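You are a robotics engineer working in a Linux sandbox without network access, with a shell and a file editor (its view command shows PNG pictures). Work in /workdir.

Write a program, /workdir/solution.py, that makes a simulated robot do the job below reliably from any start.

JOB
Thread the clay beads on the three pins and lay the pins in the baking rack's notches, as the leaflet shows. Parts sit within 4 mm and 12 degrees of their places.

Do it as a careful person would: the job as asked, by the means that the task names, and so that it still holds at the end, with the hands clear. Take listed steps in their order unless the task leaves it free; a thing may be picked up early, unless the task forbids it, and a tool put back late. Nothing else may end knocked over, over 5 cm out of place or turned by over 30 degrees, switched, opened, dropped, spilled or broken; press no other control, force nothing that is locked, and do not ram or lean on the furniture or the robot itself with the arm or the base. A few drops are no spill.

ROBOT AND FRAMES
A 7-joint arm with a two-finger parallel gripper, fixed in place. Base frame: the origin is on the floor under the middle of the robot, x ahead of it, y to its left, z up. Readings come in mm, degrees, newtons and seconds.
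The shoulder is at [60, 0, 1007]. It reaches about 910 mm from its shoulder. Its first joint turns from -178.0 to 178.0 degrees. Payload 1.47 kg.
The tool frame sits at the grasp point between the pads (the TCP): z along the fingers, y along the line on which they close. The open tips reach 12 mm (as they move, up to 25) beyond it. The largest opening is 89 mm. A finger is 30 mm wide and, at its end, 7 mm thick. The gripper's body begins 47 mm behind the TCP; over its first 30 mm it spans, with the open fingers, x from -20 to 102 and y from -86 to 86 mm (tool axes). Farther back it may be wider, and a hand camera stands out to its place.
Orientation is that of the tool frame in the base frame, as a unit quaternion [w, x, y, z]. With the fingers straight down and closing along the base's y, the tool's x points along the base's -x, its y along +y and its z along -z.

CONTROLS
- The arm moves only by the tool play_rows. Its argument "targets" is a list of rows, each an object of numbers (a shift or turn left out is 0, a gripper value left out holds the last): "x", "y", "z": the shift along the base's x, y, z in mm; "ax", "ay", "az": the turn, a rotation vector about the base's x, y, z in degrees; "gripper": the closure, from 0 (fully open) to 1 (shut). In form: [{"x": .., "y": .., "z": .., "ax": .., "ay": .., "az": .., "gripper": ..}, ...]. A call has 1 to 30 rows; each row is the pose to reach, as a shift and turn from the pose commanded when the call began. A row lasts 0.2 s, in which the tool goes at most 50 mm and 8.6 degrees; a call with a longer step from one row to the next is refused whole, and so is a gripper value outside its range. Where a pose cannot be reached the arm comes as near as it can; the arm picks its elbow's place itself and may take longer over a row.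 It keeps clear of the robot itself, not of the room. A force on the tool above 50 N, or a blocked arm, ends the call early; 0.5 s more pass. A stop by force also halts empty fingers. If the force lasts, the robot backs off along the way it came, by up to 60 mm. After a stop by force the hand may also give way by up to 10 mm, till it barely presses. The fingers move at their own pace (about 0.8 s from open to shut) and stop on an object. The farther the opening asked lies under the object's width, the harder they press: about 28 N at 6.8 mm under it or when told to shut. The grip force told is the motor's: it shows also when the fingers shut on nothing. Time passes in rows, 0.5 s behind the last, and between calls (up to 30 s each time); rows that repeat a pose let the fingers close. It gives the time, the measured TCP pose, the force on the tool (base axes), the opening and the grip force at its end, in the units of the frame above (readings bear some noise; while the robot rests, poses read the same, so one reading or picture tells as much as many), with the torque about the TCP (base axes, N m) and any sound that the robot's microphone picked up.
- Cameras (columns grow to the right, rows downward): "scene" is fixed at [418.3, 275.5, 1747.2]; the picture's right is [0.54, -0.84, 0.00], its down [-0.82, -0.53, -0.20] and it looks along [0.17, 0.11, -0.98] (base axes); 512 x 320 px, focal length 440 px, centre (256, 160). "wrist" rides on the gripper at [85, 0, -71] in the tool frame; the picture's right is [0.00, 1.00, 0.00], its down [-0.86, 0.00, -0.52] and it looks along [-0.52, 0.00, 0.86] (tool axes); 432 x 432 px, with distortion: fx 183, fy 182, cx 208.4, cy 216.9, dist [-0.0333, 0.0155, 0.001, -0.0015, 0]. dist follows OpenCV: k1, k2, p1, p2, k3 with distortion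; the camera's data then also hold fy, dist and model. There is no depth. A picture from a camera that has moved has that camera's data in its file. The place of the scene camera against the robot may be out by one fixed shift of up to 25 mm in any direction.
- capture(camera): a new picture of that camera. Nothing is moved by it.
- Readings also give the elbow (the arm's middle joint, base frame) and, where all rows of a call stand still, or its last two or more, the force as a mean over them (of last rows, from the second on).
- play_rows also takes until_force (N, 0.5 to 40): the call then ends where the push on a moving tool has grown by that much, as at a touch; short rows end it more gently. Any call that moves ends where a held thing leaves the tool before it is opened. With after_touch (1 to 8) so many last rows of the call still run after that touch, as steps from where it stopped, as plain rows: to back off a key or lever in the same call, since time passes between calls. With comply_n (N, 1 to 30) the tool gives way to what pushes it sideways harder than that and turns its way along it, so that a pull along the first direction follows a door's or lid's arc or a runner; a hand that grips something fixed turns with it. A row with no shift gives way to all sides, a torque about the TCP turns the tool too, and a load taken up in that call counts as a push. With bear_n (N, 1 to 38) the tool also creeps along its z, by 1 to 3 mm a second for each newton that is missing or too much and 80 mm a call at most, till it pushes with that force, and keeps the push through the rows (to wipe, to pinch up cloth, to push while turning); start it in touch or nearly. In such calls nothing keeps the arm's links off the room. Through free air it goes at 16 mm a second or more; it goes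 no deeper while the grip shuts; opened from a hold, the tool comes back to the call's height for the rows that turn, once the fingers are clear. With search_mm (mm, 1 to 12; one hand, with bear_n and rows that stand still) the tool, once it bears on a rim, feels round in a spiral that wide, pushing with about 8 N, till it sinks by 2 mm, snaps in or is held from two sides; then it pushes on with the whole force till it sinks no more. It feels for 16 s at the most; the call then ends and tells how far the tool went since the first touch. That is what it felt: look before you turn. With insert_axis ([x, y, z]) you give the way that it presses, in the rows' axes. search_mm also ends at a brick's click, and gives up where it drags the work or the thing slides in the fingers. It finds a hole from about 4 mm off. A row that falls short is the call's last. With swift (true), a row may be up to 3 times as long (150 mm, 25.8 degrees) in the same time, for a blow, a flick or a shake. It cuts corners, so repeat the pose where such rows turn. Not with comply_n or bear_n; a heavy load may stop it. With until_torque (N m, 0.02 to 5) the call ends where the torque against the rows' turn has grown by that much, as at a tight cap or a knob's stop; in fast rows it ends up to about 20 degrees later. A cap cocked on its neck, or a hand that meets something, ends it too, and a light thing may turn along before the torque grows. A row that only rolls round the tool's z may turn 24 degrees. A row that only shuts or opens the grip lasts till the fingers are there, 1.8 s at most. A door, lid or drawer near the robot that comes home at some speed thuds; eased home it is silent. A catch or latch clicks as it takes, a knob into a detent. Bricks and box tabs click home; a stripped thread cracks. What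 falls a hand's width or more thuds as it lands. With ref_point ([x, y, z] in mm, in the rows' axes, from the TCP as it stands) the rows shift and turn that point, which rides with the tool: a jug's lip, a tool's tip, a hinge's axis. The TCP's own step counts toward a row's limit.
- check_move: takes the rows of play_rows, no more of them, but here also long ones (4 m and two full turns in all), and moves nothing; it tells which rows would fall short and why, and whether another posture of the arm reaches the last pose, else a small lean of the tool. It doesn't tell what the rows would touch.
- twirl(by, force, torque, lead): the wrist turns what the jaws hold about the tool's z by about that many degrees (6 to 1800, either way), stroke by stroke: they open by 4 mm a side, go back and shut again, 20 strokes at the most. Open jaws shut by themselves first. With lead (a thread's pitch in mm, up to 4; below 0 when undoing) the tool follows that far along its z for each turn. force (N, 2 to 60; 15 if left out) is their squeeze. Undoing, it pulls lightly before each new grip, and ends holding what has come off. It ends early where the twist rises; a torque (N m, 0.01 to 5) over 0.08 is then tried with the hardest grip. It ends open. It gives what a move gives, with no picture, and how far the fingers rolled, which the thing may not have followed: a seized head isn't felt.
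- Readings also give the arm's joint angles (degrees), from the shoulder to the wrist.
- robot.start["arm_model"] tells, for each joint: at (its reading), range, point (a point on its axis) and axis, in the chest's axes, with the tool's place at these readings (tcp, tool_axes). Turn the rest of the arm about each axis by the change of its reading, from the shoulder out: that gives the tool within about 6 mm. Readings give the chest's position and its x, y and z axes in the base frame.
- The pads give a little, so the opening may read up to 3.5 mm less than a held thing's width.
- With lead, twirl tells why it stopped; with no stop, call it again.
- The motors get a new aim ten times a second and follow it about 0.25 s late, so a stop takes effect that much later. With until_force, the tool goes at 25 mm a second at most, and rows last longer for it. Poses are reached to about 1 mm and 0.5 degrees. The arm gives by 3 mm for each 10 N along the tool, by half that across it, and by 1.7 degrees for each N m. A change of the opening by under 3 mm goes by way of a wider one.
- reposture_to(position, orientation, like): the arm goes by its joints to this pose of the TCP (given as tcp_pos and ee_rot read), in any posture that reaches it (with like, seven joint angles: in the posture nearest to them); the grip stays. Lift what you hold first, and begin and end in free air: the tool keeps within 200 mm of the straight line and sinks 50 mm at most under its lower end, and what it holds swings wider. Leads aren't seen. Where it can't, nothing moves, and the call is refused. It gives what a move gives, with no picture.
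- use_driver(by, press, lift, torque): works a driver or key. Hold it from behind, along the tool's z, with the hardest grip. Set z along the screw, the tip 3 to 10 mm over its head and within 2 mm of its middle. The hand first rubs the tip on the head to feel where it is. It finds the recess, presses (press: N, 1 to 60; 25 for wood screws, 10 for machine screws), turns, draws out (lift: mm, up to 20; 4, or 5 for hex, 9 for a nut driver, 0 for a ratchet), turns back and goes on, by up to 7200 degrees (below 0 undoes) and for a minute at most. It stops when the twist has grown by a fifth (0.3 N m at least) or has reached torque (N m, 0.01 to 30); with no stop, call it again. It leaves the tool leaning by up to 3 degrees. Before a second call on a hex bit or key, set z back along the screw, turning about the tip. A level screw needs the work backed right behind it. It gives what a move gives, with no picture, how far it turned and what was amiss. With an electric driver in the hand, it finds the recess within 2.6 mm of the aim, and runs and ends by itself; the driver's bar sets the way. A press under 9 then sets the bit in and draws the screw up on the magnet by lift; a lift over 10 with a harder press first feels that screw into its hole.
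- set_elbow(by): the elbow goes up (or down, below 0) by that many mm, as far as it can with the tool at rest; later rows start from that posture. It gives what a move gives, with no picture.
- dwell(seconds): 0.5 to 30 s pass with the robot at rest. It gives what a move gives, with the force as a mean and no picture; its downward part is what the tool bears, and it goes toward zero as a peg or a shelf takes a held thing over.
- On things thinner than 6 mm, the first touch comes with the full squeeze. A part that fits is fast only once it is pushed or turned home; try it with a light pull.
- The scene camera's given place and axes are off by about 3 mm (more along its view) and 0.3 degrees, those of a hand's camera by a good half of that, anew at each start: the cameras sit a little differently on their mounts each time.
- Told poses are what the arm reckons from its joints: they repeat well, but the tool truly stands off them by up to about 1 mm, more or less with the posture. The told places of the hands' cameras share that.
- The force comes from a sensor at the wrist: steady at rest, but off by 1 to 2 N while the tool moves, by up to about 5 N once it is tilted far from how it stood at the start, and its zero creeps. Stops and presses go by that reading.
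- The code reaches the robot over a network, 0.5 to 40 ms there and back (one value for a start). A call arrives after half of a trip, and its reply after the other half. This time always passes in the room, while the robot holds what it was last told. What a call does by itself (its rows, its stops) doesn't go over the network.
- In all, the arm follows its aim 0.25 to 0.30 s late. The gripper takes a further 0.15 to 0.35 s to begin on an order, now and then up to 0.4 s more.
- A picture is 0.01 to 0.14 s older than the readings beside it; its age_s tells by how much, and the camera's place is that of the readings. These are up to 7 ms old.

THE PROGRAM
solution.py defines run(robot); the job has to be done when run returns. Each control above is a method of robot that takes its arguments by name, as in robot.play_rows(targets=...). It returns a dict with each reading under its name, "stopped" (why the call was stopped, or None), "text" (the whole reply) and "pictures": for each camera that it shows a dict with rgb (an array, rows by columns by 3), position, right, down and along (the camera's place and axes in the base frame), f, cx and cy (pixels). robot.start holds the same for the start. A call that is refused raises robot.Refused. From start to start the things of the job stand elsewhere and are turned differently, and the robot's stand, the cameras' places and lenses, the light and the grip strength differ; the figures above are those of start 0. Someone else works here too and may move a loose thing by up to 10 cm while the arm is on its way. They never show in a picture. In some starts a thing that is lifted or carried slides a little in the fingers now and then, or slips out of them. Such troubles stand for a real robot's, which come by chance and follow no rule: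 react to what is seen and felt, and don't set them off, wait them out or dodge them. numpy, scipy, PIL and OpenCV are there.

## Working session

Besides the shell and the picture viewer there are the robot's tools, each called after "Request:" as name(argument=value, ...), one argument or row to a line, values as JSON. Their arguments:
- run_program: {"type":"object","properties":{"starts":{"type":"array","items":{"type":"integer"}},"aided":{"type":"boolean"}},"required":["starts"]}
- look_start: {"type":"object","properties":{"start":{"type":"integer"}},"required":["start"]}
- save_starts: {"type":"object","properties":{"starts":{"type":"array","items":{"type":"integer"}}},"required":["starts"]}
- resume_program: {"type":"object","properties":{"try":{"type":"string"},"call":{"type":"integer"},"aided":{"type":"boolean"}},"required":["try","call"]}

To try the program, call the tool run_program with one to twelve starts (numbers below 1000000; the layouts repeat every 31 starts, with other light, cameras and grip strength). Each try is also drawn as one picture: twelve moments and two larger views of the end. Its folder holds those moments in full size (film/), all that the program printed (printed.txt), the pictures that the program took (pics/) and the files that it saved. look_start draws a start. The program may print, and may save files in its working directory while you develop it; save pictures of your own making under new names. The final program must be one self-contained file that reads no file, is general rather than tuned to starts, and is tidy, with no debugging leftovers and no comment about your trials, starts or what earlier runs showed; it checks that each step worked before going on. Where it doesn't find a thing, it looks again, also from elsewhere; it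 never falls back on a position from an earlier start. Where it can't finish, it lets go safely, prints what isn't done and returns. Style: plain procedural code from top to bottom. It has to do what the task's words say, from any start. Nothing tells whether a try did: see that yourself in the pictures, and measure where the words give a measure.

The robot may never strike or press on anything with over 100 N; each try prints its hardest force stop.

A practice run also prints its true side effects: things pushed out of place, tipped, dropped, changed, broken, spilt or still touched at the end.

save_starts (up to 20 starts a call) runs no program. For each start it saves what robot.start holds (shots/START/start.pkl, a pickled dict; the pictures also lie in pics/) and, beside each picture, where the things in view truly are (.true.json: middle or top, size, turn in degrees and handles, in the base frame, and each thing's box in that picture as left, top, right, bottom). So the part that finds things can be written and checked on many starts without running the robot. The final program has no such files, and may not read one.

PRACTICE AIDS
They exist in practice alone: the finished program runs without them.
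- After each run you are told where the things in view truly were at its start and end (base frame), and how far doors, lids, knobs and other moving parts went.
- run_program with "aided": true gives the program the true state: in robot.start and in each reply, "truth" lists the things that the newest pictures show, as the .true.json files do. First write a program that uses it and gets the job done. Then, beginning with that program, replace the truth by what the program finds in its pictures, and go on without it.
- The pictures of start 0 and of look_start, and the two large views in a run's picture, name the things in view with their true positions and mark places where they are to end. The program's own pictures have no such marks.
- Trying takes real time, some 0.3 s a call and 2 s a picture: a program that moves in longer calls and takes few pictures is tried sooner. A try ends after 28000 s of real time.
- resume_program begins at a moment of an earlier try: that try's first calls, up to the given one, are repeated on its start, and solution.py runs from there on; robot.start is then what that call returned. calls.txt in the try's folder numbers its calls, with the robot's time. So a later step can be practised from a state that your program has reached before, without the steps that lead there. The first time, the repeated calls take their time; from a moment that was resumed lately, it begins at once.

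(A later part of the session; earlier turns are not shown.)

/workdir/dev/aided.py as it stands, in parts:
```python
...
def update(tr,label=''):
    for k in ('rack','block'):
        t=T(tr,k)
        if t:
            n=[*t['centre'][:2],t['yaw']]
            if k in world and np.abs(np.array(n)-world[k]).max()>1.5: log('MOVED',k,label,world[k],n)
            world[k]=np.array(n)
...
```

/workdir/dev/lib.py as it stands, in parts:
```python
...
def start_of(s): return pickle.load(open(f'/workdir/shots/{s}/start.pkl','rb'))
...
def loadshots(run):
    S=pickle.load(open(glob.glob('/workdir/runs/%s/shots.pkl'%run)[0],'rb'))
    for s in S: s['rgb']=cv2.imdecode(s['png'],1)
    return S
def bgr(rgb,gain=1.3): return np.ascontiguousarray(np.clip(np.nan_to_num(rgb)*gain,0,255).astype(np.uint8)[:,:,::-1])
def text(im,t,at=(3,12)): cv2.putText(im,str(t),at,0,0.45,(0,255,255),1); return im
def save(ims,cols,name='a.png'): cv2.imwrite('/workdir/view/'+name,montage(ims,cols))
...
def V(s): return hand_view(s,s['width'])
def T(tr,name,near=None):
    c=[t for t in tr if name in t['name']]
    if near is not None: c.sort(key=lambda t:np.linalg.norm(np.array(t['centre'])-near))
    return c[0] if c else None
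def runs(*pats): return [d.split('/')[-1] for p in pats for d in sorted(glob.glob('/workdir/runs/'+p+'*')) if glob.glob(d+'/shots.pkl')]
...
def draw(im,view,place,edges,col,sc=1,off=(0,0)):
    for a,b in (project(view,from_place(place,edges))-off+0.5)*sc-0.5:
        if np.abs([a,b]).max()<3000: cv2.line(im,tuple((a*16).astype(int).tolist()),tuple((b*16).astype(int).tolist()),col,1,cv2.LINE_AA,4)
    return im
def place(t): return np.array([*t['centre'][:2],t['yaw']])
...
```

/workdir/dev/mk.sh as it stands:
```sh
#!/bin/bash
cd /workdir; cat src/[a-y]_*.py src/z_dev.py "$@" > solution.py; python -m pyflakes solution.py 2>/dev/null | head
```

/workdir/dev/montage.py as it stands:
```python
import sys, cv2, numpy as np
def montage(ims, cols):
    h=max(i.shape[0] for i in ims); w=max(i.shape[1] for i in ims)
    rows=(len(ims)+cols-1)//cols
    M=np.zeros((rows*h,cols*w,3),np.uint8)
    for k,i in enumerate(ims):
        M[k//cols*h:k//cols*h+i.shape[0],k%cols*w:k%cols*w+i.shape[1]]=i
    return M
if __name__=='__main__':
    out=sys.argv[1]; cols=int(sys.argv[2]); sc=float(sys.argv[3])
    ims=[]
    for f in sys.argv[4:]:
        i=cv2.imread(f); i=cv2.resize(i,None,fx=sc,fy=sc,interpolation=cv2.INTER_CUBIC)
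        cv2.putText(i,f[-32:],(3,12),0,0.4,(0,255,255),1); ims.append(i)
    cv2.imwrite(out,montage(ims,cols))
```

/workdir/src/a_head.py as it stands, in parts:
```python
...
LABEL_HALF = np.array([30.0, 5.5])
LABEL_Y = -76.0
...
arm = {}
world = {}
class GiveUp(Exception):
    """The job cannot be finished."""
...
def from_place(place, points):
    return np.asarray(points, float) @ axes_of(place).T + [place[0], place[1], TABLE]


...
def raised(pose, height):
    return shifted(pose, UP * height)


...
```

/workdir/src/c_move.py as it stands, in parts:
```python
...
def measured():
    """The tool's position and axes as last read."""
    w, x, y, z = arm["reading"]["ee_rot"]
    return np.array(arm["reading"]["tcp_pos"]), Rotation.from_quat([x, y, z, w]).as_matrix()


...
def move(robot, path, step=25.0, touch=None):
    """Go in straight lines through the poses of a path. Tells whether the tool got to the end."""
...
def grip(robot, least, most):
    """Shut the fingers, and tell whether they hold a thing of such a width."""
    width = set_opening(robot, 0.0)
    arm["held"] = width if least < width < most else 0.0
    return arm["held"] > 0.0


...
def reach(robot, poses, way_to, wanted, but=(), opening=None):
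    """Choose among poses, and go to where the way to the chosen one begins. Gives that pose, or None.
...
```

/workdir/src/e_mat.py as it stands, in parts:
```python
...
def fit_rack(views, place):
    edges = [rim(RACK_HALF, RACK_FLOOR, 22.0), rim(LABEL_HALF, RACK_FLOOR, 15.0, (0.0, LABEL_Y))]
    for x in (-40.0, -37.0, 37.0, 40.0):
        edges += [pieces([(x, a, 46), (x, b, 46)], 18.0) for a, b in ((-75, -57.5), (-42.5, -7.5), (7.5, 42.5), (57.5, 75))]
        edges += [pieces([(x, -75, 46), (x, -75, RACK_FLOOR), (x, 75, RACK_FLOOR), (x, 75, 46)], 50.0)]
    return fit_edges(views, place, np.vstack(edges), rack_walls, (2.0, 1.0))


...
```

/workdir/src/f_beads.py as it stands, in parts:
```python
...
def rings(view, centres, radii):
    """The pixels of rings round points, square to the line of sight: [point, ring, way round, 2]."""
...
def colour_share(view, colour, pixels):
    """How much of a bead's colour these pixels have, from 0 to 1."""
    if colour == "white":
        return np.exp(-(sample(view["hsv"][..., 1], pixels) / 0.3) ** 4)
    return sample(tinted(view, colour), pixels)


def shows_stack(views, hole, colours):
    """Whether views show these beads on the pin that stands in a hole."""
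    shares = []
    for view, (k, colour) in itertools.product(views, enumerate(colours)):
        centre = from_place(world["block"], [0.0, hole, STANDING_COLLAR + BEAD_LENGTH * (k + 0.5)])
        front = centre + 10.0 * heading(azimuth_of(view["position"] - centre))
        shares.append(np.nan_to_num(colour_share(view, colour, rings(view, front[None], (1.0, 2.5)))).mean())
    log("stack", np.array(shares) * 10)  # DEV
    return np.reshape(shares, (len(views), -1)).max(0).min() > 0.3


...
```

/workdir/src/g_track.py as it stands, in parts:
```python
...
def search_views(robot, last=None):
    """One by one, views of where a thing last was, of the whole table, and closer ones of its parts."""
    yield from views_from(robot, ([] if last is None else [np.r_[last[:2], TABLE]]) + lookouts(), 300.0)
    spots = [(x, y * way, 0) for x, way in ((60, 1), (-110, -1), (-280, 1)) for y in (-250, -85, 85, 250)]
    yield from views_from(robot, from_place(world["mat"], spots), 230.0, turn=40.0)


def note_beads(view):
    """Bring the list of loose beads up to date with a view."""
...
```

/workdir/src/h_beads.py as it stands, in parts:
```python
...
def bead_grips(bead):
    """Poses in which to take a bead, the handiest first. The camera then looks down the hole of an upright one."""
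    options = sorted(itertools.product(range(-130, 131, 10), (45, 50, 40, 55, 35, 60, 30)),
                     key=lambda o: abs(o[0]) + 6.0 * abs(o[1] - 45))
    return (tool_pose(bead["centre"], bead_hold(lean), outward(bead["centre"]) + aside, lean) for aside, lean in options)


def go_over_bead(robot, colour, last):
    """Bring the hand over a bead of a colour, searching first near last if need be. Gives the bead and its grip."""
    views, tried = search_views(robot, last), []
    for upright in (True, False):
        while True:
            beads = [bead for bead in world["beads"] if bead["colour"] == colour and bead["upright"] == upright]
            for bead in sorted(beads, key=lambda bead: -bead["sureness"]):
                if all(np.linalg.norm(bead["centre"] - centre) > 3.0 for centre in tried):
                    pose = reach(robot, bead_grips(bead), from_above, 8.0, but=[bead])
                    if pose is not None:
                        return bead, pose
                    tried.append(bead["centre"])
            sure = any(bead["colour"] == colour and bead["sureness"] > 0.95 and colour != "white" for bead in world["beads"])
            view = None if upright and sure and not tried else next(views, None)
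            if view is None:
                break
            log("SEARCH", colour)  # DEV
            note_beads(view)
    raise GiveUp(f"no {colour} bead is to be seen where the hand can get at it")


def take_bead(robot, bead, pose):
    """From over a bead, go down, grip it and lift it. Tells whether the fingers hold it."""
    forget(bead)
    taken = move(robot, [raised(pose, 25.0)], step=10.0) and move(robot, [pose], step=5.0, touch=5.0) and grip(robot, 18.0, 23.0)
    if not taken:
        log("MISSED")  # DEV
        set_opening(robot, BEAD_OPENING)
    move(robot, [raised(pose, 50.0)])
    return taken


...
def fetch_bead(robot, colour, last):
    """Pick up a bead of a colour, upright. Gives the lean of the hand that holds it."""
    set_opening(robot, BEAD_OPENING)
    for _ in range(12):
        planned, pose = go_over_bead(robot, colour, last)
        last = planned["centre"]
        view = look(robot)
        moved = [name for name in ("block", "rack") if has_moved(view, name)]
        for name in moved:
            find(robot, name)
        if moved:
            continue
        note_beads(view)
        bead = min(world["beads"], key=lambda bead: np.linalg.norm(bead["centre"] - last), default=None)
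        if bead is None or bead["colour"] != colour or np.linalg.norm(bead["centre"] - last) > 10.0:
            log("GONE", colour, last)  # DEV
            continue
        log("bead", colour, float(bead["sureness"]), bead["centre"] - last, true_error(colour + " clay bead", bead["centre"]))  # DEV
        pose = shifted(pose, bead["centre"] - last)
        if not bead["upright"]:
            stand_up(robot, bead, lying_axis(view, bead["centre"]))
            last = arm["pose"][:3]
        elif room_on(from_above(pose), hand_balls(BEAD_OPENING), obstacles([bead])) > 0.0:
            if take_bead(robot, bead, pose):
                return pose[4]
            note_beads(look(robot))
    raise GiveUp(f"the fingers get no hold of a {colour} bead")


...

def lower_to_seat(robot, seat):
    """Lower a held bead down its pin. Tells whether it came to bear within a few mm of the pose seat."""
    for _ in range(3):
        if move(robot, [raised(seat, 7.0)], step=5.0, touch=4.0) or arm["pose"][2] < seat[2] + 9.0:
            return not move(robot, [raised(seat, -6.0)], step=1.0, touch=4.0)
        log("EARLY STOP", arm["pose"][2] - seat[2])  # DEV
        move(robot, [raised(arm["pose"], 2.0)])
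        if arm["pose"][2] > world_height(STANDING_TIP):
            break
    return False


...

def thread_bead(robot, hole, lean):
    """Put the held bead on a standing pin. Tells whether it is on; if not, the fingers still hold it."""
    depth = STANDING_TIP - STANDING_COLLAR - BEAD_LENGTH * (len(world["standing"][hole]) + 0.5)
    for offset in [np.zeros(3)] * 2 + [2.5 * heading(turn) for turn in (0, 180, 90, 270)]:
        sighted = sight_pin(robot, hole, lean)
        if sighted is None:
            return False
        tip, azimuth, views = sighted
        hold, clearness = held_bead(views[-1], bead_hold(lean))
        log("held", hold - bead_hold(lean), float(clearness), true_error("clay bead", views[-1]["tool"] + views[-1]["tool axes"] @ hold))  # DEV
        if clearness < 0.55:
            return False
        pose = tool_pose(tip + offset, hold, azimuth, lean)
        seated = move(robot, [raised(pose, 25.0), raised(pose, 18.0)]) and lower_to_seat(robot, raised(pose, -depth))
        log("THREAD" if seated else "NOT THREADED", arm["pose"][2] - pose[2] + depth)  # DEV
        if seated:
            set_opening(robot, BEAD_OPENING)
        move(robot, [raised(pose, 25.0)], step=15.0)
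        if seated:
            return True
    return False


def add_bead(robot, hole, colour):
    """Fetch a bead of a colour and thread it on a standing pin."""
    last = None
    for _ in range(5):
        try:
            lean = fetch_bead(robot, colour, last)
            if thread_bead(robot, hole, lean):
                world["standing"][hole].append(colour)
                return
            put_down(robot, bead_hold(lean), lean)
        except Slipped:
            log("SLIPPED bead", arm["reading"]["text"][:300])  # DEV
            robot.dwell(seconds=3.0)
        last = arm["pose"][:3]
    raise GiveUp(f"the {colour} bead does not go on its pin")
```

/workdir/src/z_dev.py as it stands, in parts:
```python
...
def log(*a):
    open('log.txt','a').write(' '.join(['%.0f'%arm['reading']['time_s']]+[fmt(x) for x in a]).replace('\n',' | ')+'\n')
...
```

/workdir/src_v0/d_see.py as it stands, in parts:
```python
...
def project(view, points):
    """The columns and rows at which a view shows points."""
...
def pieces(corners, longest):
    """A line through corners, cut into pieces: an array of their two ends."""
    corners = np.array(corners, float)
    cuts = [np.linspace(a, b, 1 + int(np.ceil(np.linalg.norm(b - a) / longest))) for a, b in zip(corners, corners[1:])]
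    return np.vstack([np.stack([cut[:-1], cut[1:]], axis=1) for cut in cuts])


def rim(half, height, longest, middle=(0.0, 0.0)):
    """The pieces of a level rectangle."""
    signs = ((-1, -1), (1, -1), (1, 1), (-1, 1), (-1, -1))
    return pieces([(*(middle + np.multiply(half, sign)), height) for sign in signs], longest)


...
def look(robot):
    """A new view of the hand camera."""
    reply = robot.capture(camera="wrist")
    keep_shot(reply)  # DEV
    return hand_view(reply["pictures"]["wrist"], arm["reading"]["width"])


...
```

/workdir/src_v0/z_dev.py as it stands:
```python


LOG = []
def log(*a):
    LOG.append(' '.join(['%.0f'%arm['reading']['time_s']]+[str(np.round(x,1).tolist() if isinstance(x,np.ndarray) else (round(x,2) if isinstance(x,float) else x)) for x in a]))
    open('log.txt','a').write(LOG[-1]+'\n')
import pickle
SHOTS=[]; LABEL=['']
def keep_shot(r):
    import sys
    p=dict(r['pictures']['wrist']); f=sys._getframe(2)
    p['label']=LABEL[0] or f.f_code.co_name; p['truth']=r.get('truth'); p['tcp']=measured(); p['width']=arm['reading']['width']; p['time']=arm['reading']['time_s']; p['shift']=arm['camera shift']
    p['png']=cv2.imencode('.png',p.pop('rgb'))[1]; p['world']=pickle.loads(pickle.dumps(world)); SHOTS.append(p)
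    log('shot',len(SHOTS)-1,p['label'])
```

```bash
cd /workdir && cat > dev/ed.py <<'E'
def edit(p,*pairs):
    s=open(p).read()
    for a,b in pairs:
        assert a in s,(p,a)
        s=s.replace(a,b)
    open(p,'w').write(s)
def cut(p,start,end,new=''):
    s=open(p).read(); i=s.index(start); j=s.index(end,i+1) if end else len(s)
    open(p,'w').write(s[:i]+new+s[j:])
E
python - <<'E'
exec(open('/workdir/dev/ed.py').read())
p='src/h_beads.py'
cut(p,'def go_over_bead','def take_bead','''def go_over_bead(robot, colour, last, in_vain):
    """Bring the hand over a bead of a colour, and give the bead and its grip.

    The search for one begins near last. Places that were tried in vain are passed over and added to.
    """
    views = search_views(robot, last)
    while True:
        for bead in world["beads"]:
            if bead["colour"] == colour and all(np.linalg.norm(bead["centre"] - other) > 10.0 for other in in_vain):
                pose = reach(robot, bead_grips(bead), from_above, 8.0, but=[bead])
                if pose is not None:
                    return bead, pose
                in_vain.append(bead["centre"])
        view = next(views, None)
        if view is None:
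            raise GiveUp(f"no {colour} bead is to be seen where the hand can get at it")
        log("SEARCH", colour)  # DEV
        note_beads(view)


''')
cut(p,'def lower_to_seat','def thread_bead','''def lower_to_seat(robot, pose, depth):
    """Lower a held bead past the pose at its pin's tip. Tells whether it came to bear at about that depth."""
    for _ in range(3):
        move(robot, [raised(pose, 7.0 - depth)], step=5.0, touch=4.0)
        sunk = pose[2] - arm["pose"][2]
        if sunk > depth - 9.0:
            return not move(robot, [raised(pose, -6.0 - depth)], step=1.0, touch=4.0)
        log("EARLY STOP", sunk, depth)  # DEV
        if sunk < 0.0:
            break
        move(robot, [raised(arm["pose"], 2.0)])
    return False


''')
edit(p,('lower_to_seat(robot, raised(pose, -depth))','lower_to_seat(robot, pose, depth)'),
('''    for _ in range(12):
        planned, pose = go_over_bead(robot, colour, last)''','''    in_vain = []
    for _ in range(12):
        planned, pose = go_over_bead(robot, colour, last, in_vain)'''),
('''            log("GONE", colour, last)  # DEV
''','''            log("GONE", colour, last)  # DEV
            if planned["sureness"] < 1.2:
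                in_vain.append(last)
'''),
('''            robot.dwell(seconds=3.0)
''',''))
E
dev/mk.sh; python -c "import solution"
```

```text
(no output)
```

Request:
run_program(
  starts=[29,0],
  aided=true,
)

```text
start 29: the program ran to its end; ended at 119 s after 77 calls; force stops 0; side effects: none; picture: runs/016_start29/film.png
truly, at the start (base frame, mm): steel baking rack middle [672.0, -235.0, 763.0], turned -90.0 degrees; baking pin middle [553.0, -26.0, 818.0], turned -129.0 degrees; red clay bead middle [679.0, -554.0, 750.0], turned -53.0 degrees; white clay bead middle [543.0, -207.0, 750.0], turned 40.0 degrees; red clay bead middle [737.0, -123.0, 750.0], turned 20.0 degrees; baking pin middle [591.0, -57.0, 818.0], turned -129.0 degrees; blue clay bead middle [548.0, -355.0, 750.0], turned -100.0 degrees; yellow clay bead middle [741.0, -1.0, 750.0], turned 28.0 degrees; green clay bead middle [701.0, -385.0, 750.0], turned -39.0 degrees; baking pin middle [630.0, -89.0, 818.0], turned -129.0 degrees; orange clay bead middle [689.0, -332.0, 750.0], turned -63.0 degrees; purple clay bead middle [485.0, -470.0, 750.0], turned -40.0 degrees; white clay bead middle [537.0, -282.0, 750.0], turned -75.0 degrees
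truly, at the end (base frame, mm): steel baking rack middle [672.0, -235.0, 763.0], turned -90.0 degrees; baking pin middle [553.0, -26.0, 818.0], turned -129.0 degrees; red clay bead middle [679.0, -554.0, 750.0], turned -53.0 degrees; white clay bead middle [543.0, -207.0, 750.0], turned 40.0 degrees; red clay bead middle [737.0, -123.0, 750.0], turned 20.0 degrees; baking pin middle [591.0, -57.0, 818.0], turned -129.0 degrees; blue clay bead middle [548.0, -355.0, 750.0], turned -100.0 degrees; yellow clay bead middle [741.0, -1.0, 750.0], turned 28.0 degrees; green clay bead middle [701.0, -385.0, 750.0], turned -39.0 degrees; baking pin middle [630.0, -89.0, 818.0], turned -129.0 degrees; orange clay bead middle [553.0, -26.0, 809.0], turned -108.0 degrees; purple clay bead middle [553.0, -26.0, 829.0], turned -36.0 degrees; white clay bead middle [553.0, -26.0, 849.0], turned -87.0 degrees; drilled pin block middle [591.0, -57.0, 754.0], turned -129.0 degrees; medium red clay log middle [675.0, 108.0, 760.0], turned 40.0 degrees
Stopped: the threaded pin does not stand in the block
Not done: the pin with orange, purple, white in its notches
Not done: the pin with blue, yellow, green in its notches
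Not done: the pin with red, white, red in its notches

start 0: the program ran to its end; ended at 129 s after 83 calls; force stops 0; side effects: none; picture: runs/016_start0/film.png
truly, at the start (base frame, mm): steel baking rack middle [431.0, 343.0, 763.0], turned -163.0 degrees; baking pin middle [384.0, 568.0, 818.0], turned -66.0 degrees; red clay bead middle [581.0, 268.0, 750.0], turned -149.0 degrees; white clay bead middle [698.0, 221.0, 750.0], turned 45.0 degrees; red clay bead middle [619.0, 455.0, 750.0], turned -33.0 degrees; baking pin middle [430.0, 588.0, 818.0], turned -66.0 degrees; blue clay bead middle [635.0, 396.0, 750.0], turned 122.0 degrees; yellow clay bead middle [586.0, 191.0, 750.0], turned 166.0 degrees; green clay bead middle [569.0, 449.0, 750.0], turned -55.0 degrees; baking pin middle [476.0, 608.0, 818.0], turned -66.0 degrees; orange clay bead middle [701.0, 168.0, 750.0], turned -60.0 degrees; purple clay bead middle [733.0, 201.0, 750.0], turned 62.0 degrees; white clay bead middle [523.0, 432.0, 750.0], turned 93.0 degrees
truly, at the end (base frame, mm): steel baking rack middle [431.0, 343.0, 763.0], turned -163.0 degrees; baking pin middle [385.0, 568.0, 818.0], turned -66.0 degrees; red clay bead middle [581.0, 268.0, 750.0], turned -149.0 degrees; white clay bead middle [698.0, 221.0, 750.0], turned 45.0 degrees; red clay bead middle [619.0, 455.0, 750.0], turned -33.0 degrees; baking pin middle [430.0, 588.0, 818.0], turned -66.0 degrees; blue clay bead middle [635.0, 396.0, 750.0], turned 122.0 degrees; yellow clay bead middle [586.0, 191.0, 750.0], turned 166.0 degrees; green clay bead middle [569.0, 449.0, 750.0], turned -55.0 degrees; baking pin middle [476.0, 608.0, 818.0], turned -66.0 degrees; orange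 clay bead middle [385.0, 568.0, 809.0], turned -54.0 degrees; purple clay bead middle [385.0, 568.0, 829.0], turned 105.0 degrees; white clay bead middle [385.0, 568.0, 849.0], turned 70.0 degrees; drilled pin block middle [430.0, 588.0, 754.0], turned -66.0 degrees
Stopped: the threaded pin does not stand in the block
Not done: the pin with orange, purple, white in its notches
Not done: the pin with blue, yellow, green in its notches
Not done: the pin with red, white, red in its notches
```

```bash
cd /workdir; grep -vE "^[0-9]+ (at|leg|grip|shot|settle) " runs/016_start29/log.txt | cut -c1-220; grep -E "stack|SURVEY|leaflet|THREAD" runs/016_start0/log.txt; grep -B4 THREAD runs/016_start0/log.txt | head -12 | cut -c1-220
```

```text
0 rough mat [668.0, -240.0, 2.0] 1.40
0 leaflet None 0.00
11 leaflet [838.0, -207.0, -1.0] 0.44
12 reached [457.1, -98.2, 963.2, -13.9, 11.0, 0.0] 49.85
14 reached [646.1, -102.9, 963.2, -10.0, 11.0, 0.0] 49.85
16 reached [655.9, -377.6, 963.2, -32.4, 11.0, 0.0] 31.95
17 reached [472.8, -368.4, 963.2, -41.7, 11.0, 0.0] 49.85
17 leaflet [836.0, -207.0, -1.5] 1.10
17 rough block [595.0, -60.0, 50.0] 0.60
17 rough rack 0.50 [672.2, -235.3, -90.1] 0.32
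17 rough rack 0.50 [517.1, -236.9, 90.7] 0.07
17 rough rack 0.30 [754.1, -542.8, -90.0] 0.08
17 rough rack 0.30 [604.9, -557.4, 90.2] 0.01
17 rough rack 0.30 [665.2, -135.3, 90.0] 0.07
17 rough rack 0.30 [810.2, -138.8, 267.6] 0.03
17 leaflet err [2.5, 1.3, -0.5]
17 SURVEY block err [0.8, -1.0, -0.3] rack err [0.2, -0.3, -0.1] beads [('wh', 2.0), ('wh', 2.0), ('re', 2.0), ('pu', 1.9), ('ye', 1.9), ('gr', 1.9), ('re', 1.9), ('or', 1.9), ('bl', 1.6)]
27 reached [680.5, -332.5, 770.3, 2.1, 45.0, 0.0] 9.61
27 still rack [-0.1, 0.8, -0.1] 0.42 err [0.2, -0.3, -0.1]
27 bead orange 1.98 [1.4, 0.3, -0.0] err [-0.0, 0.1, 0.0] tilt 0
34 REFUSED [530.4, 61.6, 931.3, -43.1, 45.0, 0.0] it found no way there; nothing moved
37 reached [548.0, -21.5, 906.3, -43.1, 45.0, 0.0] 30.32
37 still block [0.2, 0.6, 0.2] 0.48 err [0.8, -1.0, -0.3]
39 still block [-0.4, -0.7, 0.0] 0.53 err [0.8, -1.0, -0.3]
39 wire [-0.2, -1.0, 0.0] 0.19 err [-0.3, -1.1, 0.0] tilt 0
39 held [-0.4, 0.1, -0.4] 1.69 err [0.5, 0.3, 0.5] tilt 0
47 SHORT [548.0, -22.6, 823.3, -43.1, 45.0, 0.0] [0.2, 0.3, 6.0, 0.0, 0.1, 0.1] [31.0, 28.0, -7.0, 129.0, 94.0, -38.0, -35.0] [-0.1, 0.5, 0.9] 20.00 stopped in row 10: the force on the tool changed by as much 
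47 THREAD 0.02
54 reached [480.2, -464.3, 770.3, -47.9, 45.0, 0.0] 45.45
54 bead purple 1.94 [0.4, -0.3, 0.0] err [0.4, 0.1, 0.0] tilt 0
66 reached [547.7, -21.6, 906.3, -43.1, 45.0, 0.0] 31.93
66 still block [-0.5, 1.2, -0.1] 0.49 err [0.6, -1.1, -0.2]
67 still block [-0.4, -0.7, -0.0] 0.51 err [0.6, -1.1, -0.2]
67 wire [-0.5, 0.9, 0.0] 0.28 err [-0.9, 0.3, 0.0] tilt 0
67 held [-0.7, 0.1, -0.7] 1.70 err [0.4, -0.4, 0.3] tilt 0
75 SHORT [547.8, -21.5, 843.3, -43.1, 45.0, 0.0] [0.7, 0.2, 6.0, -0.0, 0.1, -0.0] [10.0, 6.0, -5.0, 139.0, -88.0, 32.0, 126.0] [0.0, 0.3, 1.4] 20.00 stopped in row 12: the force on the tool changed by as much 
75 THREAD 0.02
84 reached [530.3, -279.1, 770.3, -30.7, 45.0, 0.0] 25.30
84 still rack [0.2, 0.2, 0.0] 0.40 err [0.2, -0.3, -0.1]
84 bead white 2.00 [0.3, -0.1, -0.0] err [-0.3, -0.8, 0.0] tilt 0
94 reached [547.3, -21.4, 906.3, -43.0, 45.0, 0.0] 31.97
94 still block [1.0, 0.7, 0.1] 0.49 err [0.1, -0.9, -0.3]
96 still block [0.1, -0.6, -0.3] 0.46 err [0.1, -0.9, -0.3]
96 wire [-0.0, 0.9, 0.0] 0.30 err [-0.1, 0.3, 0.0] tilt 0
96 held [-0.8, 0.1, -0.8] 1.64 err [0.3, -0.3, 0.9] tilt 0
103 SHORT [548.7, -21.7, 863.3, -43.0, 45.0, 0.0] [0.2, -0.0, 6.5, 0.1, 0.2, -0.1] [10.0, 3.0, -5.0, 139.0, -84.0, 32.0, 121.0] [0.3, 0.7, 1.2] 19.60 stopped in row 12: the force on the tool changed by as much 
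103 THREAD 0.51
110 reached [652.8, -177.2, 838.4, 5.6, 11.0, 0.0] 25.03
110 still rack [-0.6, 0.3, 0.2] 0.45 err [0.2, -0.3, -0.1]
111 reached [652.4, -285.9, 838.4, -3.7, 11.0, 0.0] 25.07
111 still rack [-1.2, -1.6, -0.4] 0.42 err [0.2, -0.3, -0.1]
111 rack [671.2, -236.8, -90.9] err [-0.8, -1.8, -0.9]
111 no route [530.2, 61.7, 931.3, -43.0, 45.0, 0.0] True
114 reached [547.0, -22.4, 906.3, -33.0, 45.0, 0.0] 30.77
114 still block [0.2, -0.1, -0.0] 0.57 err [0.6, -0.9, -0.3]
116 still block [0.5, -1.5, -0.1] 0.40 err [0.6, -0.9, -0.3]
116 wire [0.4, 1.0, 0.0] 0.11 err [0.4, -0.3, 0.0] tilt 0
116 stack [8.5, 2.2, 9.8, 8.4, 2.8, 8.8]
0 leaflet None 0.00
17 leaflet [633.8, 610.1, 44.5] 0.47
26 leaflet [632.8, 609.1, 45.0] 0.84
26 leaflet err [-5.4, 2.6, -2.0]
26 SURVEY block err [-1.3, 2.3, 0.2] rack err [-1.1, 1.8, -0.2] beads [('wh', 2.0), ('wh', 2.0), ('re', 1.9), ('re', 1.9), ('gr', 1.9), ('ye', 1.9), ('pu', 1.9), ('or', 1.9), ('bl', 1.7), ('wh', 1.1)]
56 THREAD -0.19
83 THREAD -0.08
109 THREAD 0.02
126 stack [8.3, 2.6, 9.0, 8.8, 2.7, 9.2]
47 held [-1.0, -0.1, -1.0] 1.63 err [-0.4, 0.2, -0.7] tilt 0
49 at [379.5, 566.0, 924.3, 20.4, 45.0, 0.0] [0.1, -0.2, 0.0, 0.0, 0.1, -0.0] [68.0, 22.0, -2.0, 107.0, -63.0, 34.0, 96.0] [0.8, 0.6, 0.1] 19.50 
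53 at [379.5, 566.0, 836.3, 20.4, 45.0, 0.0] [-0.2, 0.5, -0.2, 0.0, 0.1, -0.0] [70.0, 32.0, -5.0, 106.0, -74.0, 29.0, 110.0] [0.8, 0.6, 0.1] 19.50 
56 SHORT [379.5, 566.0, 823.3, 20.4, 45.0, 0.0] [0.2, 0.5, 5.8, 0.0, 0.1, -0.0] [71.0, 33.0, -6.0, 106.0, -75.0, 29.0, 111.0] [0.7, 0.4, 0.6] 19.50 stopped in row 12: the force on the tool changed by as much 
56 THREAD -0.19
--
75 held [-0.5, -0.0, -0.5] 1.64 err [-1.3, 0.5, 0.2] tilt 1
77 at [378.6, 565.3, 924.3, 20.3, 45.0, 0.0] [0.1, 0.9, -0.2, -0.0, -0.0, -0.1] [69.0, 22.0, -2.0, 107.0, -63.0, 34.0, 96.0] [0.7, 0.7, 0.3] 20.50 
80 at [378.6, 565.3, 856.3, 20.3, 45.0, 0.0] [0.0, -0.1, 0.0, -0.2, -0.0, -0.1] [70.0, 29.0, -5.0, 107.0, -72.0, 30.0, 107.0] [0.8, 0.5, 0.3] 20.50 
83 SHORT [378.6, 565.3, 843.3, 20.3, 45.0, 0.0] [-0.4, 0.3, 5.9, -0.2, -0.0, -0.1] [71.0, 30.0, -5.0, 106.0, -73.0, 30.0, 108.0] [0.6, 0.6, 1.0] 20.50 stopped in row 12: the force on the tool changed by as much 
83 THREAD -0.08
--
```

```bash
cd /workdir && cat > dev/v5.py <<'E'
exec(open('/workdir/dev/lib.py').read())
ims=[]
for r in ('016_start29','016_start0'):
    S=loadshots(r)
    for s in S[-4:]:
        arm['camera shift']=s['shift']; v=V(s); world.update(s['world'])
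        if 'rack' in s['label']:
            true=place(T(s['truth'],'rack')); c=project(v,from_place(true,[0,20,25])).astype(int); h=120; sc=400/240
        else: c=project(v,np.array(T(s['truth'],'purple')['centre'])).astype(int); h=50; sc=4
        off=c-h; im=cv2.resize(cv2.copyMakeBorder(bgr(v['whole']),200,200,200,200,0)[off[1]+200:off[1]+200+2*h,off[0]+200:off[0]+200+2*h],(400,400),interpolation=cv2.INTER_CUBIC)
        if 'rack' in s['label']:
            e=np.vstack([rim((50.,85.),6,200),rim(LABEL_HALF,6,200,(0,LABEL_Y))]+[pieces([(x,-75,46),(x,75,46)],200) for x in(-40,40)])
            draw(im,v,true,e,(0,255,0),sc,off)
        ims.append(text(im,s['label']))
save(ims,4)
E
python dev/v5.py
```

```text
(no output)
```

View /workdir/view/a.png

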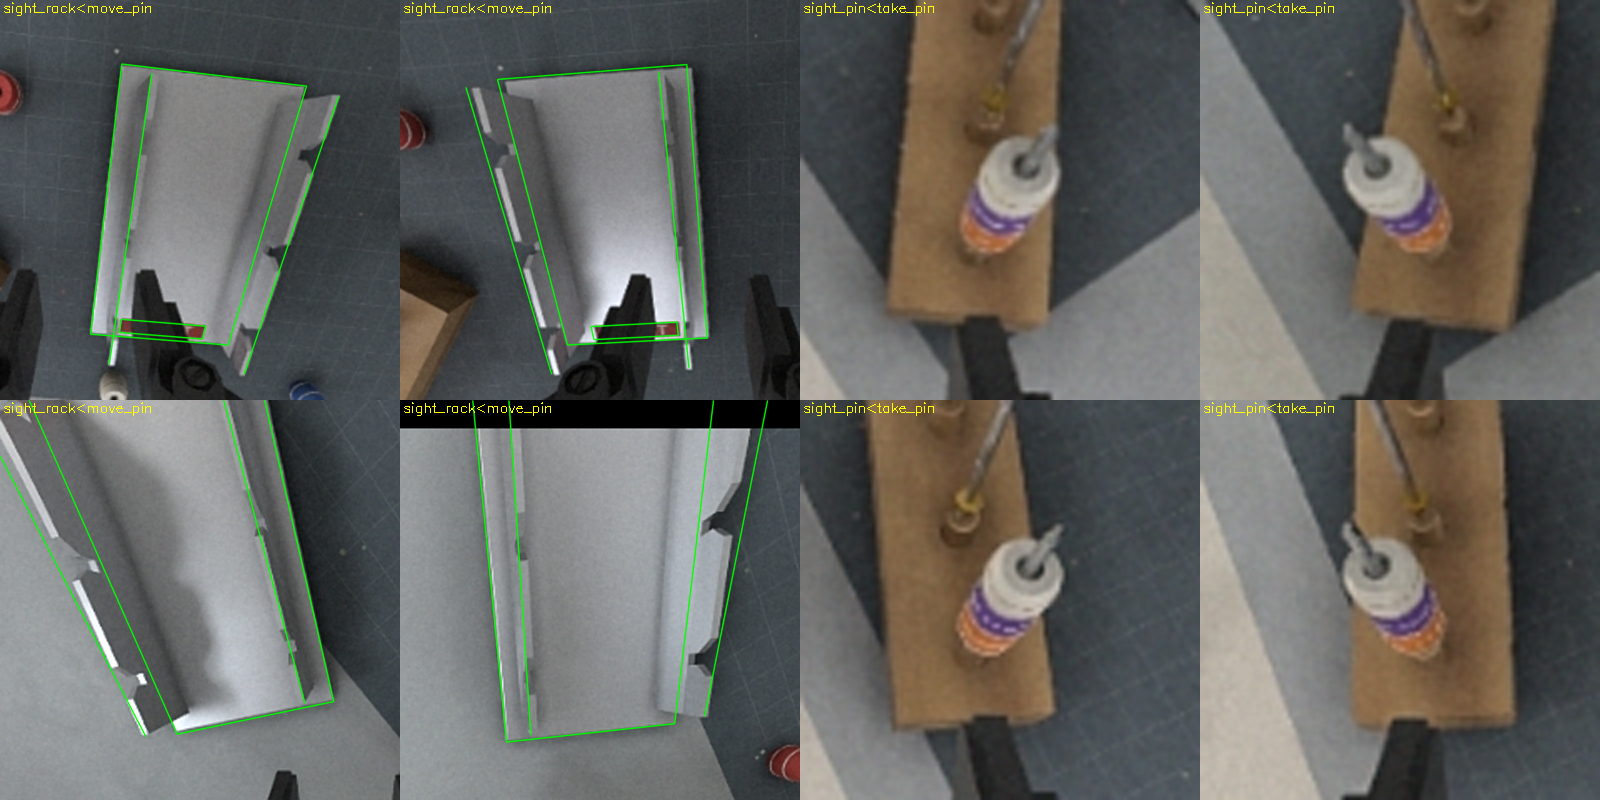

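```bash
cd /workdir && cat > dev/v6.py <<'E'
exec(open('/workdir/dev/lib.py').read())
np.set_printoptions(precision=2)
for r in ('016_start29','016_start0'):
    S=loadshots(r)
    for i,s in enumerate(S):
        arm['camera shift']=S[-1]['shift']; v=V(s); world.update(S[-1]['world'])
        d=v['tool']-s['tcp'][0]; rot=Rotation.from_matrix(v['tool axes']@s['tcp'][1].T).as_rotvec(degrees=True)
        t=T(s['truth'],'rack'); e=''
        if t and ('rack' in s['label'] or 'survey' in s['label']): f,q=fit_rack([v],place(t)); e=f-place(t),round(q,2)
        print(r,i,s['label'],d,rot,s['age_s'],e)
E
python dev/v6.py; grep -E "^(109|110|111) " runs/016_start29/log.txt | cut -c1-200
```

```text
016_start29 0 survey [ 1.03 -0.1  -0.03] [-0.06 -0.01  0.1 ] 0.08 (array([ 0.38, -0.25,  0.  ]), np.float64(0.27))
016_start29 1 survey [ 1.03 -0.22 -0.01] [ 0.   -0.08  0.05] 0.102 (array([0.56, 0.25, 0.45]), np.float64(0.37))
016_start29 2 survey [ 0.54 -0.1   0.23] [-0.05 -0.12  0.03] 0.106 (array([ 0.06, -0.31, -0.15]), np.float64(0.37))
016_start29 3 survey [ 0.63  0.09 -0.07] [ 0.03 -0.08  0.06] 0.087 (array([1.06, 0.5 , 0.05]), np.float64(0.38))
016_start29 4 survey [ 0.57 -0.   -0.19] [-0.06  0.02  0.03] 0.085 (array([-1.  , -0.31, -0.1 ]), np.float64(0.32))
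016_start29 5 fetch_bead<add_bead [1.26 0.23 0.09] [ 0.05 -0.01  0.01] 0.098 
016_start29 6 sight_pin<thread_bead [0.7  0.01 0.59] [ 0.04 -0.02  0.05] 0.082 
016_start29 7 sight_pin<thread_bead [ 0.69 -0.37  0.41] [-0.01 -0.03  0.04] 0.085 
016_start29 8 fetch_bead<add_bead [ 0.77 -0.5   0.2 ] [-0.01 -0.1   0.04] 0.077 
016_start29 9 sight_pin<thread_bead [ 0.72 -0.43 -0.21] [-0.01 -0.01  0.03] 0.093 
016_start29 10 sight_pin<thread_bead [ 0.84 -0.35  0.19] [ 0.05 -0.03  0.09] 0.096 
016_start29 11 fetch_bead<add_bead [ 0.51 -0.49  0.73] [ 0.07 -0.03  0.03] 0.082 
016_start29 12 sight_pin<thread_bead [ 0.85 -0.23  0.23] [ 0.03 -0.03  0.04] 0.077 
016_start29 13 sight_pin<thread_bead [ 0.6  -0.45  0.04] [-0.03 -0.02 -0.01] 0.09 
016_start29 14 sight_rack<move_pin [0.86 0.01 0.13] [ 0.04 -0.    0.03] 0.093 (array([-0.31,  0.  ,  0.05]), np.float64(0.44))
016_start29 15 sight_rack<move_pin [ 0.14 -0.7  -0.04] [-0.08 -0.03 -0.1 ] 0.088 (array([-0.94, -1.94, -0.45]), np.float64(0.42))
016_start29 16 sight_pin<take_pin [ 0.76 -0.15  0.09] [-0.03  0.05  0.08] 0.091 
016_start29 17 sight_pin<take_pin [0.75 0.   0.21] [0.04 0.05 0.09] 0.094 
016_start0 0 survey [0.57 0.2  0.14] [-0.04  0.05  0.11] 0.029 (array([-0.75,  2.62, -0.35]), np.float64(0.18))
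016_start0 1 survey [0.56 0.06 0.05] [-0.02  0.03  0.1 ] 0.035 (array([-1.25,  0.62, -0.2 ]), np.float64(0.31))
016_start0 2 survey [ 0.3   0.05 -0.04] [0.01 0.13 0.05] 0.03 (array([-1.19,  1.69,  0.05]), np.float64(0.4))
016_start0 3 survey [ 0.5  -0.08  0.46] [ 0.01 -0.01  0.08] 0.034 (array([-1.31,  3.  , -0.4 ]), np.float64(0.46))
016_start0 4 survey [0.59 0.27 0.12] [-0.03  0.06  0.11] 0.018 (array([0.25, 3.75, 0.05]), np.float64(0.41))
016_start0 5 fetch_bead<add_bead [0.96 0.02 0.14] [-0.06  0.01  0.  ] 0.022 
016_start0 6 sight_pin<thread_bead [ 0.76  0.42 -0.03] [-0.06  0.13  0.1 ] 0.029 
016_start0 7 sight_pin<thread_bead [0.86 0.28 0.31] [-0.08 -0.01  0.03] 0.018 
016_start0 8 fetch_bead<add_bead [ 0.84 -0.38  0.32] [-0.03  0.01  0.04] 0.042 
016_start0 9 sight_pin<thread_bead [ 0.74  0.08 -0.01] [-0.04 -0.    0.01] 0.04 
016_start0 10 sight_pin<thread_bead [0.84 0.11 0.29] [-0.03 -0.    0.01] 0.04 
016_start0 11 fetch_bead<add_bead [0.56 0.47 0.15] [0.03 0.08 0.14] 0.025 
016_start0 12 sight_pin<thread_bead [ 0.55  0.21 -0.08] [-0.03  0.09  0.09] 0.039 
016_start0 13 sight_pin<thread_bead [0.72 0.12 0.52] [0.03 0.11 0.12] 0.029 
016_start0 14 sight_rack<move_pin [ 0.37  0.42 -0.09] [0.01 0.13 0.04] 0.029 (array([-0.44,  1.44, -0.2 ]), np.float64(0.39))
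016_start0 15 sight_rack<move_pin [ 0.23  0.37 -0.25] [-0.03  0.03  0.06] 0.018 (array([ 0.62,  0.75, -0.4 ]), np.float64(0.23))
016_start0 16 sight_pin<take_pin [0.9  0.26 0.2 ] [-0.02  0.08  0.09] 0.039 
016_start0 17 sight_pin<take_pin [0.73 0.7  0.39] [-0.04  0.05  0.13] 0.025 
109 at [652.8, -177.2, 980.0, 5.6, 11.0, 0.0] [0.1, -0.1, -0.6, -0.1, 0.0, -0.2] [-18.0, 21.0, 0.0, 91.0, 5.0, 58.0, -26.0] [0.0, 0.4, -0.1] 37.70 
109 leg [-18.0, 30.0, 0.0, 101.0, 7.0, 39.0, -28.0]
110 at [652.8, -177.2, 838.4, 5.6, 11.0, 0.0] [-0.2, -0.3, 0.4, -0.0, 0.0, 0.2] [-19.0, 30.0, 1.0, 101.0, 6.0, 39.0, -28.0] [0.1, 0.1, 0.1] 37.70 
110 reached [652.8, -177.2, 838.4, 5.6, 11.0, 0.0] 25.03
110 shot 14 sight_rack<move_pin
110 still rack [-0.6, 0.3, 0.2] 0.45 err [0.2, -0.3, -0.1]
110 leg [-27.0, 37.0, 0.0, 90.0, 6.0, 43.0, -27.0]
111 at [652.4, -285.9, 838.4, -3.7, 11.0, 0.0] [0.2, 0.9, 0.0, 0.1, -0.1, 0.1] [-27.0, 37.0, -0.0, 89.0, 6.0, 44.0, -27.0] [-0.4, -0.1, -0.2] 37.70 
111 reached [652.4, -285.9, 838.4, -3.7, 11.0, 0.0] 25.07
111 shot 15 sight_rack<move_pin
111 still rack [-1.2, -1.6, -0.4] 0.42 err [0.2, -0.3, -0.1]
111 rack [671.2, -236.8, -90.9] err [-0.8, -1.8, -0.9]
111 no route [530.2, 61.7, 931.3, -43.0, 45.0, 0.0] True
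111 leg [34.0, 11.0, 1.0, 128.0, 112.0, -45.0, -60.0]
```

```bash
cd /workdir && cat > dev/v7.py <<'E'
exec(open('/workdir/dev/lib.py').read())
np.set_printoptions(precision=2)
for r in runs('013','016'):
    S=loadshots(r); A=[];b=[]
    for s in S:
        p,R=s['tcp']; A.append(np.c_[R,np.eye(3)]); b.append(np.array(s['position'])-p)
    x,*_=np.linalg.lstsq(np.vstack(A),np.concatenate(b),rcond=None); res=np.vstack(A)@x-np.concatenate(b)
    x2,*_=np.linalg.lstsq(np.vstack(A)[:,:3],np.concatenate(b),rcond=None)
    print(r,x,res.std().round(2),x2,(np.vstack(A)[:,:3]@x2-np.concatenate(b)).std().round(2))
for k in range(6):
    st=start_of(k); arm['reading']=st; p,R=measured(); print(k,R.T@(np.array(st['pictures']['wrist']['position'])-p),st['tcp_pos'],st['pictures']['wrist']['position'])
E
python dev/v7.py
```

```text
013_start12 [ 85.1    0.02 -70.79  -0.29   0.24   0.68] 0.17 [ 85.26   0.   -71.51] 0.23
013_start19 [ 85.13   0.05 -70.76  -0.4    0.01   0.72] 0.17 [ 85.29   0.16 -71.51] 0.24
013_start22 [ 85.05   0.02 -70.59  -0.19  -0.26   0.82] 0.18 [ 85.47   0.3  -71.23] 0.27
013_start23 [ 85.21   0.22 -70.74  -0.07   0.55   0.5 ] 0.17 [ 85.29  -0.23 -71.28] 0.21
013_start29 [ 85.06   0.01 -70.64   0.4    0.14   0.84] 0.18 [ 85.71  -0.31 -71.12] 0.26
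013_start4 [ 85.41  -0.19 -70.32  -0.34  -0.54   0.93] 0.17 [ 85.97   0.43 -70.99] 0.26
016_start0 [ 85.02   0.04 -70.61   0.33   0.14   0.75] 0.17 [ 85.66   0.09 -71.04] 0.23
016_start29 [ 84.88   0.37 -70.62   0.63   0.28   0.86] 0.22 [ 85.66  -0.16 -71.13] 0.27
0 [ 84.86   0.2  -71.57] [463.2, -11.1, 1011.0] [ 378.2  -11.3 1082.4]
1 [ 84.8    0.07 -71.4 ] [212.4, -455.1, 1018.9] [ 127.6 -455.2 1090.3]
2 [ 84.8  -0.5 -71.3] [388.2, 130.1, 1044.5] [ 303.4  129.6 1115.8]
3 [ 84.5  -0.3 -71.2] [468.8, 143.0, 1045.9] [ 384.3  142.7 1117.1]
4 [ 85.74  -0.46 -71.33] [390.9, -18.7, 1064.4] [ 305.3  -19.3 1135.9]
5 [ 84.96  -0.03 -71.07] [441.5, -140.2, 1023.1] [ 356.4 -140.4 1094. ]
```

```bash
cd /workdir && python - <<'E'
exec(open('/workdir/dev/ed.py').read())
edit('src/d_see.py',('''    """A new view of the hand camera."""
''','''    """A new view of the hand camera, taken once the arm has come to rest."""
    arm["reading"] = robot.dwell(seconds=0.5)
'''))
edit('src/f_beads.py',('''        shares.append(np.nan_to_num(colour_share(view, colour, rings(view, front[None], (1.0, 2.5)))).mean())
''','''        pixels = rings(view, front[None], (1.0, 2.5))
        shares.append(np.percentile(np.nan_to_num(colour_share(view, colour, pixels)), 75))
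'''))
E
cat > dev/sum.sh <<'E'
#!/bin/bash
# short story of runs: dev/sum.sh 017 [width]
for d in /workdir/runs/$1*; do echo "== $(basename $d) t=$(tail -1 $d/log.txt | cut -d' ' -f1) settle $(grep -c ' settle ' $d/log.txt) refused $(grep -c REFUSED $d/log.txt) noroute $(grep -c 'no route' $d/log.txt) shots $(grep -c ' shot ' $d/log.txt) slides $(grep -c SLIDE $d/log.txt)"; grep -E "MOVED|FOUND|NOT THR|EARLY|NO REACH|MISSED|SLIPPED|GONE|SEARCH|STAND|PUT DOWN|CRASH|SHORT.*\] [0-9.]+ $" $d/log.txt | cut -c1-${2:-170} | head -${3:-14}; done
E
chmod +x dev/sum.sh; dev/mk.sh
```

```text
(no output)
```

Request:
run_program(
  starts=[29,0,12],
  aided=true,
)

```text
start 29: the program ran to its end; ended at 546 s after 407 calls; force stops 0; side effects: none; picture: runs/017_start29/film.png
truly, at the start (base frame, mm): steel baking rack middle [672.0, -235.0, 763.0], turned -90.0 degrees; baking pin middle [553.0, -26.0, 818.0], turned -129.0 degrees; red clay bead middle [679.0, -554.0, 750.0], turned -53.0 degrees; white clay bead middle [543.0, -207.0, 750.0], turned 40.0 degrees; red clay bead middle [737.0, -123.0, 750.0], turned 20.0 degrees; baking pin middle [591.0, -57.0, 818.0], turned -129.0 degrees; blue clay bead middle [548.0, -355.0, 750.0], turned -100.0 degrees; yellow clay bead middle [741.0, -1.0, 750.0], turned 28.0 degrees; green clay bead middle [701.0, -385.0, 750.0], turned -39.0 degrees; baking pin middle [630.0, -89.0, 818.0], turned -129.0 degrees; orange clay bead middle [689.0, -332.0, 750.0], turned -63.0 degrees; purple clay bead middle [485.0, -470.0, 750.0], turned -40.0 degrees; white clay bead middle [537.0, -282.0, 750.0], turned -75.0 degrees
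truly, at the end (base frame, mm): steel baking rack middle [672.0, -235.0, 763.0], turned -90.0 degrees; baking pin middle [722.0, -224.0, 774.0], turned -180.0 degrees; red clay bead middle [623.0, -258.0, 773.0], turned -180.0 degrees; white clay bead middle [623.0, -238.0, 773.0], turned 0.0 degrees; red clay bead middle [623.0, -214.0, 773.0], turned 0.0 degrees; baking pin middle [672.0, -224.0, 774.0], turned -180.0 degrees; blue clay bead middle [672.0, -215.0, 773.0], turned -180.0 degrees; yellow clay bead middle [673.0, -239.0, 773.0], turned 0.0 degrees; green clay bead middle [673.0, -259.0, 773.0], turned -180.0 degrees; baking pin middle [623.0, -223.0, 774.0], turned -180.0 degrees; orange clay bead middle [722.0, -215.0, 773.0], turned -180.0 degrees; purple clay bead middle [722.0, -238.0, 773.0], turned -180.0 degrees; white clay bead middle [722.0, -259.0, 773.0], turned -180.0 degrees; drilled pin block middle [591.0, -57.0, 754.0], turned -129.0 degrees; medium red clay log middle [675.0, 108.0, 760.0], turned 40.0 degrees
Done: the pin with orange, purple, white in its notches
Done: the pin with blue, yellow, green in its notches
Done: the pin with red, white, red in its notches

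start 0: the program ran to its end; ended at 598 s after 430 calls; force stops 0; side effects: none; picture: runs/017_start0/film.png
truly, at the start (base frame, mm): steel baking rack middle [431.0, 343.0, 763.0], turned -163.0 degrees; baking pin middle [384.0, 568.0, 818.0], turned -66.0 degrees; red clay bead middle [581.0, 268.0, 750.0], turned -149.0 degrees; white clay bead middle [698.0, 221.0, 750.0], turned 45.0 degrees; red clay bead middle [619.0, 455.0, 750.0], turned -33.0 degrees; baking pin middle [430.0, 588.0, 818.0], turned -66.0 degrees; blue clay bead middle [635.0, 396.0, 750.0], turned 122.0 degrees; yellow clay bead middle [586.0, 191.0, 750.0], turned 166.0 degrees; green clay bead middle [569.0, 449.0, 750.0], turned -55.0 degrees; baking pin middle [476.0, 608.0, 818.0], turned -66.0 degrees; orange clay bead middle [701.0, 168.0, 750.0], turned -60.0 degrees; purple clay bead middle [733.0, 201.0, 750.0], turned 62.0 degrees; white clay bead middle [523.0, 432.0, 750.0], turned 93.0 degrees
truly, at the end (base frame, mm): steel baking rack middle [431.0, 343.0, 763.0], turned -163.0 degrees; baking pin middle [457.0, 299.0, 774.0], turned 107.0 degrees; red clay bead middle [436.0, 398.0, 773.0], turned -73.0 degrees; white clay bead middle [414.0, 391.0, 773.0], turned 108.0 degrees; red clay bead middle [395.0, 385.0, 773.0], turned 107.0 degrees; baking pin middle [442.0, 346.0, 774.0], turned 107.0 degrees; blue clay bead middle [451.0, 349.0, 773.0], turned -73.0 degrees; yellow clay bead middle [428.0, 342.0, 773.0], turned -74.0 degrees; green clay bead middle [409.0, 336.0, 773.0], turned 106.0 degrees; baking pin middle [428.0, 395.0, 774.0], turned 107.0 degrees; orange clay bead middle [466.0, 302.0, 773.0], turned 107.0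 degrees; purple clay bead middle [442.0, 295.0, 773.0], turned -73.0 degrees; white clay bead middle [422.0, 289.0, 773.0], turned 107.0 degrees; drilled pin block middle [430.0, 589.0, 754.0], turned -66.0 degrees
Done: the pin with orange, purple, white in its notches
Done: the pin with blue, yellow, green in its notches
Done: the pin with red, white, red in its notches

start 12: the program ran to its end; ended at 581 s after 428 calls; force stops 0; side effects: none; picture: runs/017_start12/film.png
truly, at the start (base frame, mm): steel baking rack middle [494.0, -123.0, 763.0], turned 165.0 degrees; baking pin middle [667.0, -104.0, 818.0], turned -89.0 degrees; red clay bead middle [611.0, -201.0, 750.0], turned -106.0 degrees; white clay bead middle [631.0, -271.0, 750.0], turned 180.0 degrees; red clay bead middle [735.0, -362.0, 750.0], turned -89.0 degrees; baking pin middle [717.0, -103.0, 818.0], turned -89.0 degrees; blue clay bead middle [527.0, -414.0, 750.0], turned 102.0 degrees; yellow clay bead middle [774.0, -213.0, 750.0], turned 175.0 degrees; green clay bead middle [618.0, -405.0, 750.0], turned -123.0 degrees; baking pin middle [767.0, -102.0, 818.0], turned -89.0 degrees; orange clay bead middle [475.0, -470.0, 750.0], turned 0.0 degrees; purple clay bead middle [438.0, -298.0, 750.0], turned 113.0 degrees; white clay bead middle [538.0, -536.0, 750.0], turned 174.0 degrees; dark green clay log middle [591.0, 159.0, 760.0], turned -110.0 degrees; small red clay log middle [563.0, 258.0, 760.0], turned -35.0 degrees; medium red clay log middle [675.0, 108.0, 760.0], turned 40.0 degrees
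truly, at the end (base frame, mm): steel baking rack middle [494.0, -123.0, 763.0], turned 165.0 degrees; baking pin middle [493.0, -174.0, 774.0], turned 75.0 degrees; red clay bead middle [527.0, -80.0, 773.0], turned 74.0 degrees; white clay bead middle [504.0, -74.0, 773.0], turned 74.0 degrees; red clay bead middle [484.0, -69.0, 773.0], turned 74.0 degrees; baking pin middle [507.0, -126.0, 774.0], turned 74.0 degrees; blue clay bead middle [515.0, -129.0, 773.0], turned -106.0 degrees; yellow clay bead middle [491.0, -122.0, 773.0], turned -106.0 degrees; green clay bead middle [472.0, -117.0, 773.0], turned 74.0 degrees; baking pin middle [519.0, -78.0, 774.0], turned 74.0 degrees; orange clay bead middle [501.0, -176.0, 773.0], turned -105.0 degrees; purple clay bead middle [477.0, -170.0, 773.0], turned -105.0 degrees; white clay bead middle [458.0, -164.0, 773.0], turned 75.0 degrees; drilled pin block middle [717.0, -103.0, 754.0], turned -88.0 degrees; medium red clay log middle [675.0, 108.0, 760.0], turned 40.0 degrees
Done: the pin with orange, purple, white in its notches
Done: the pin with blue, yellow, green in its notches
Done: the pin with red, white, red in its notches
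```

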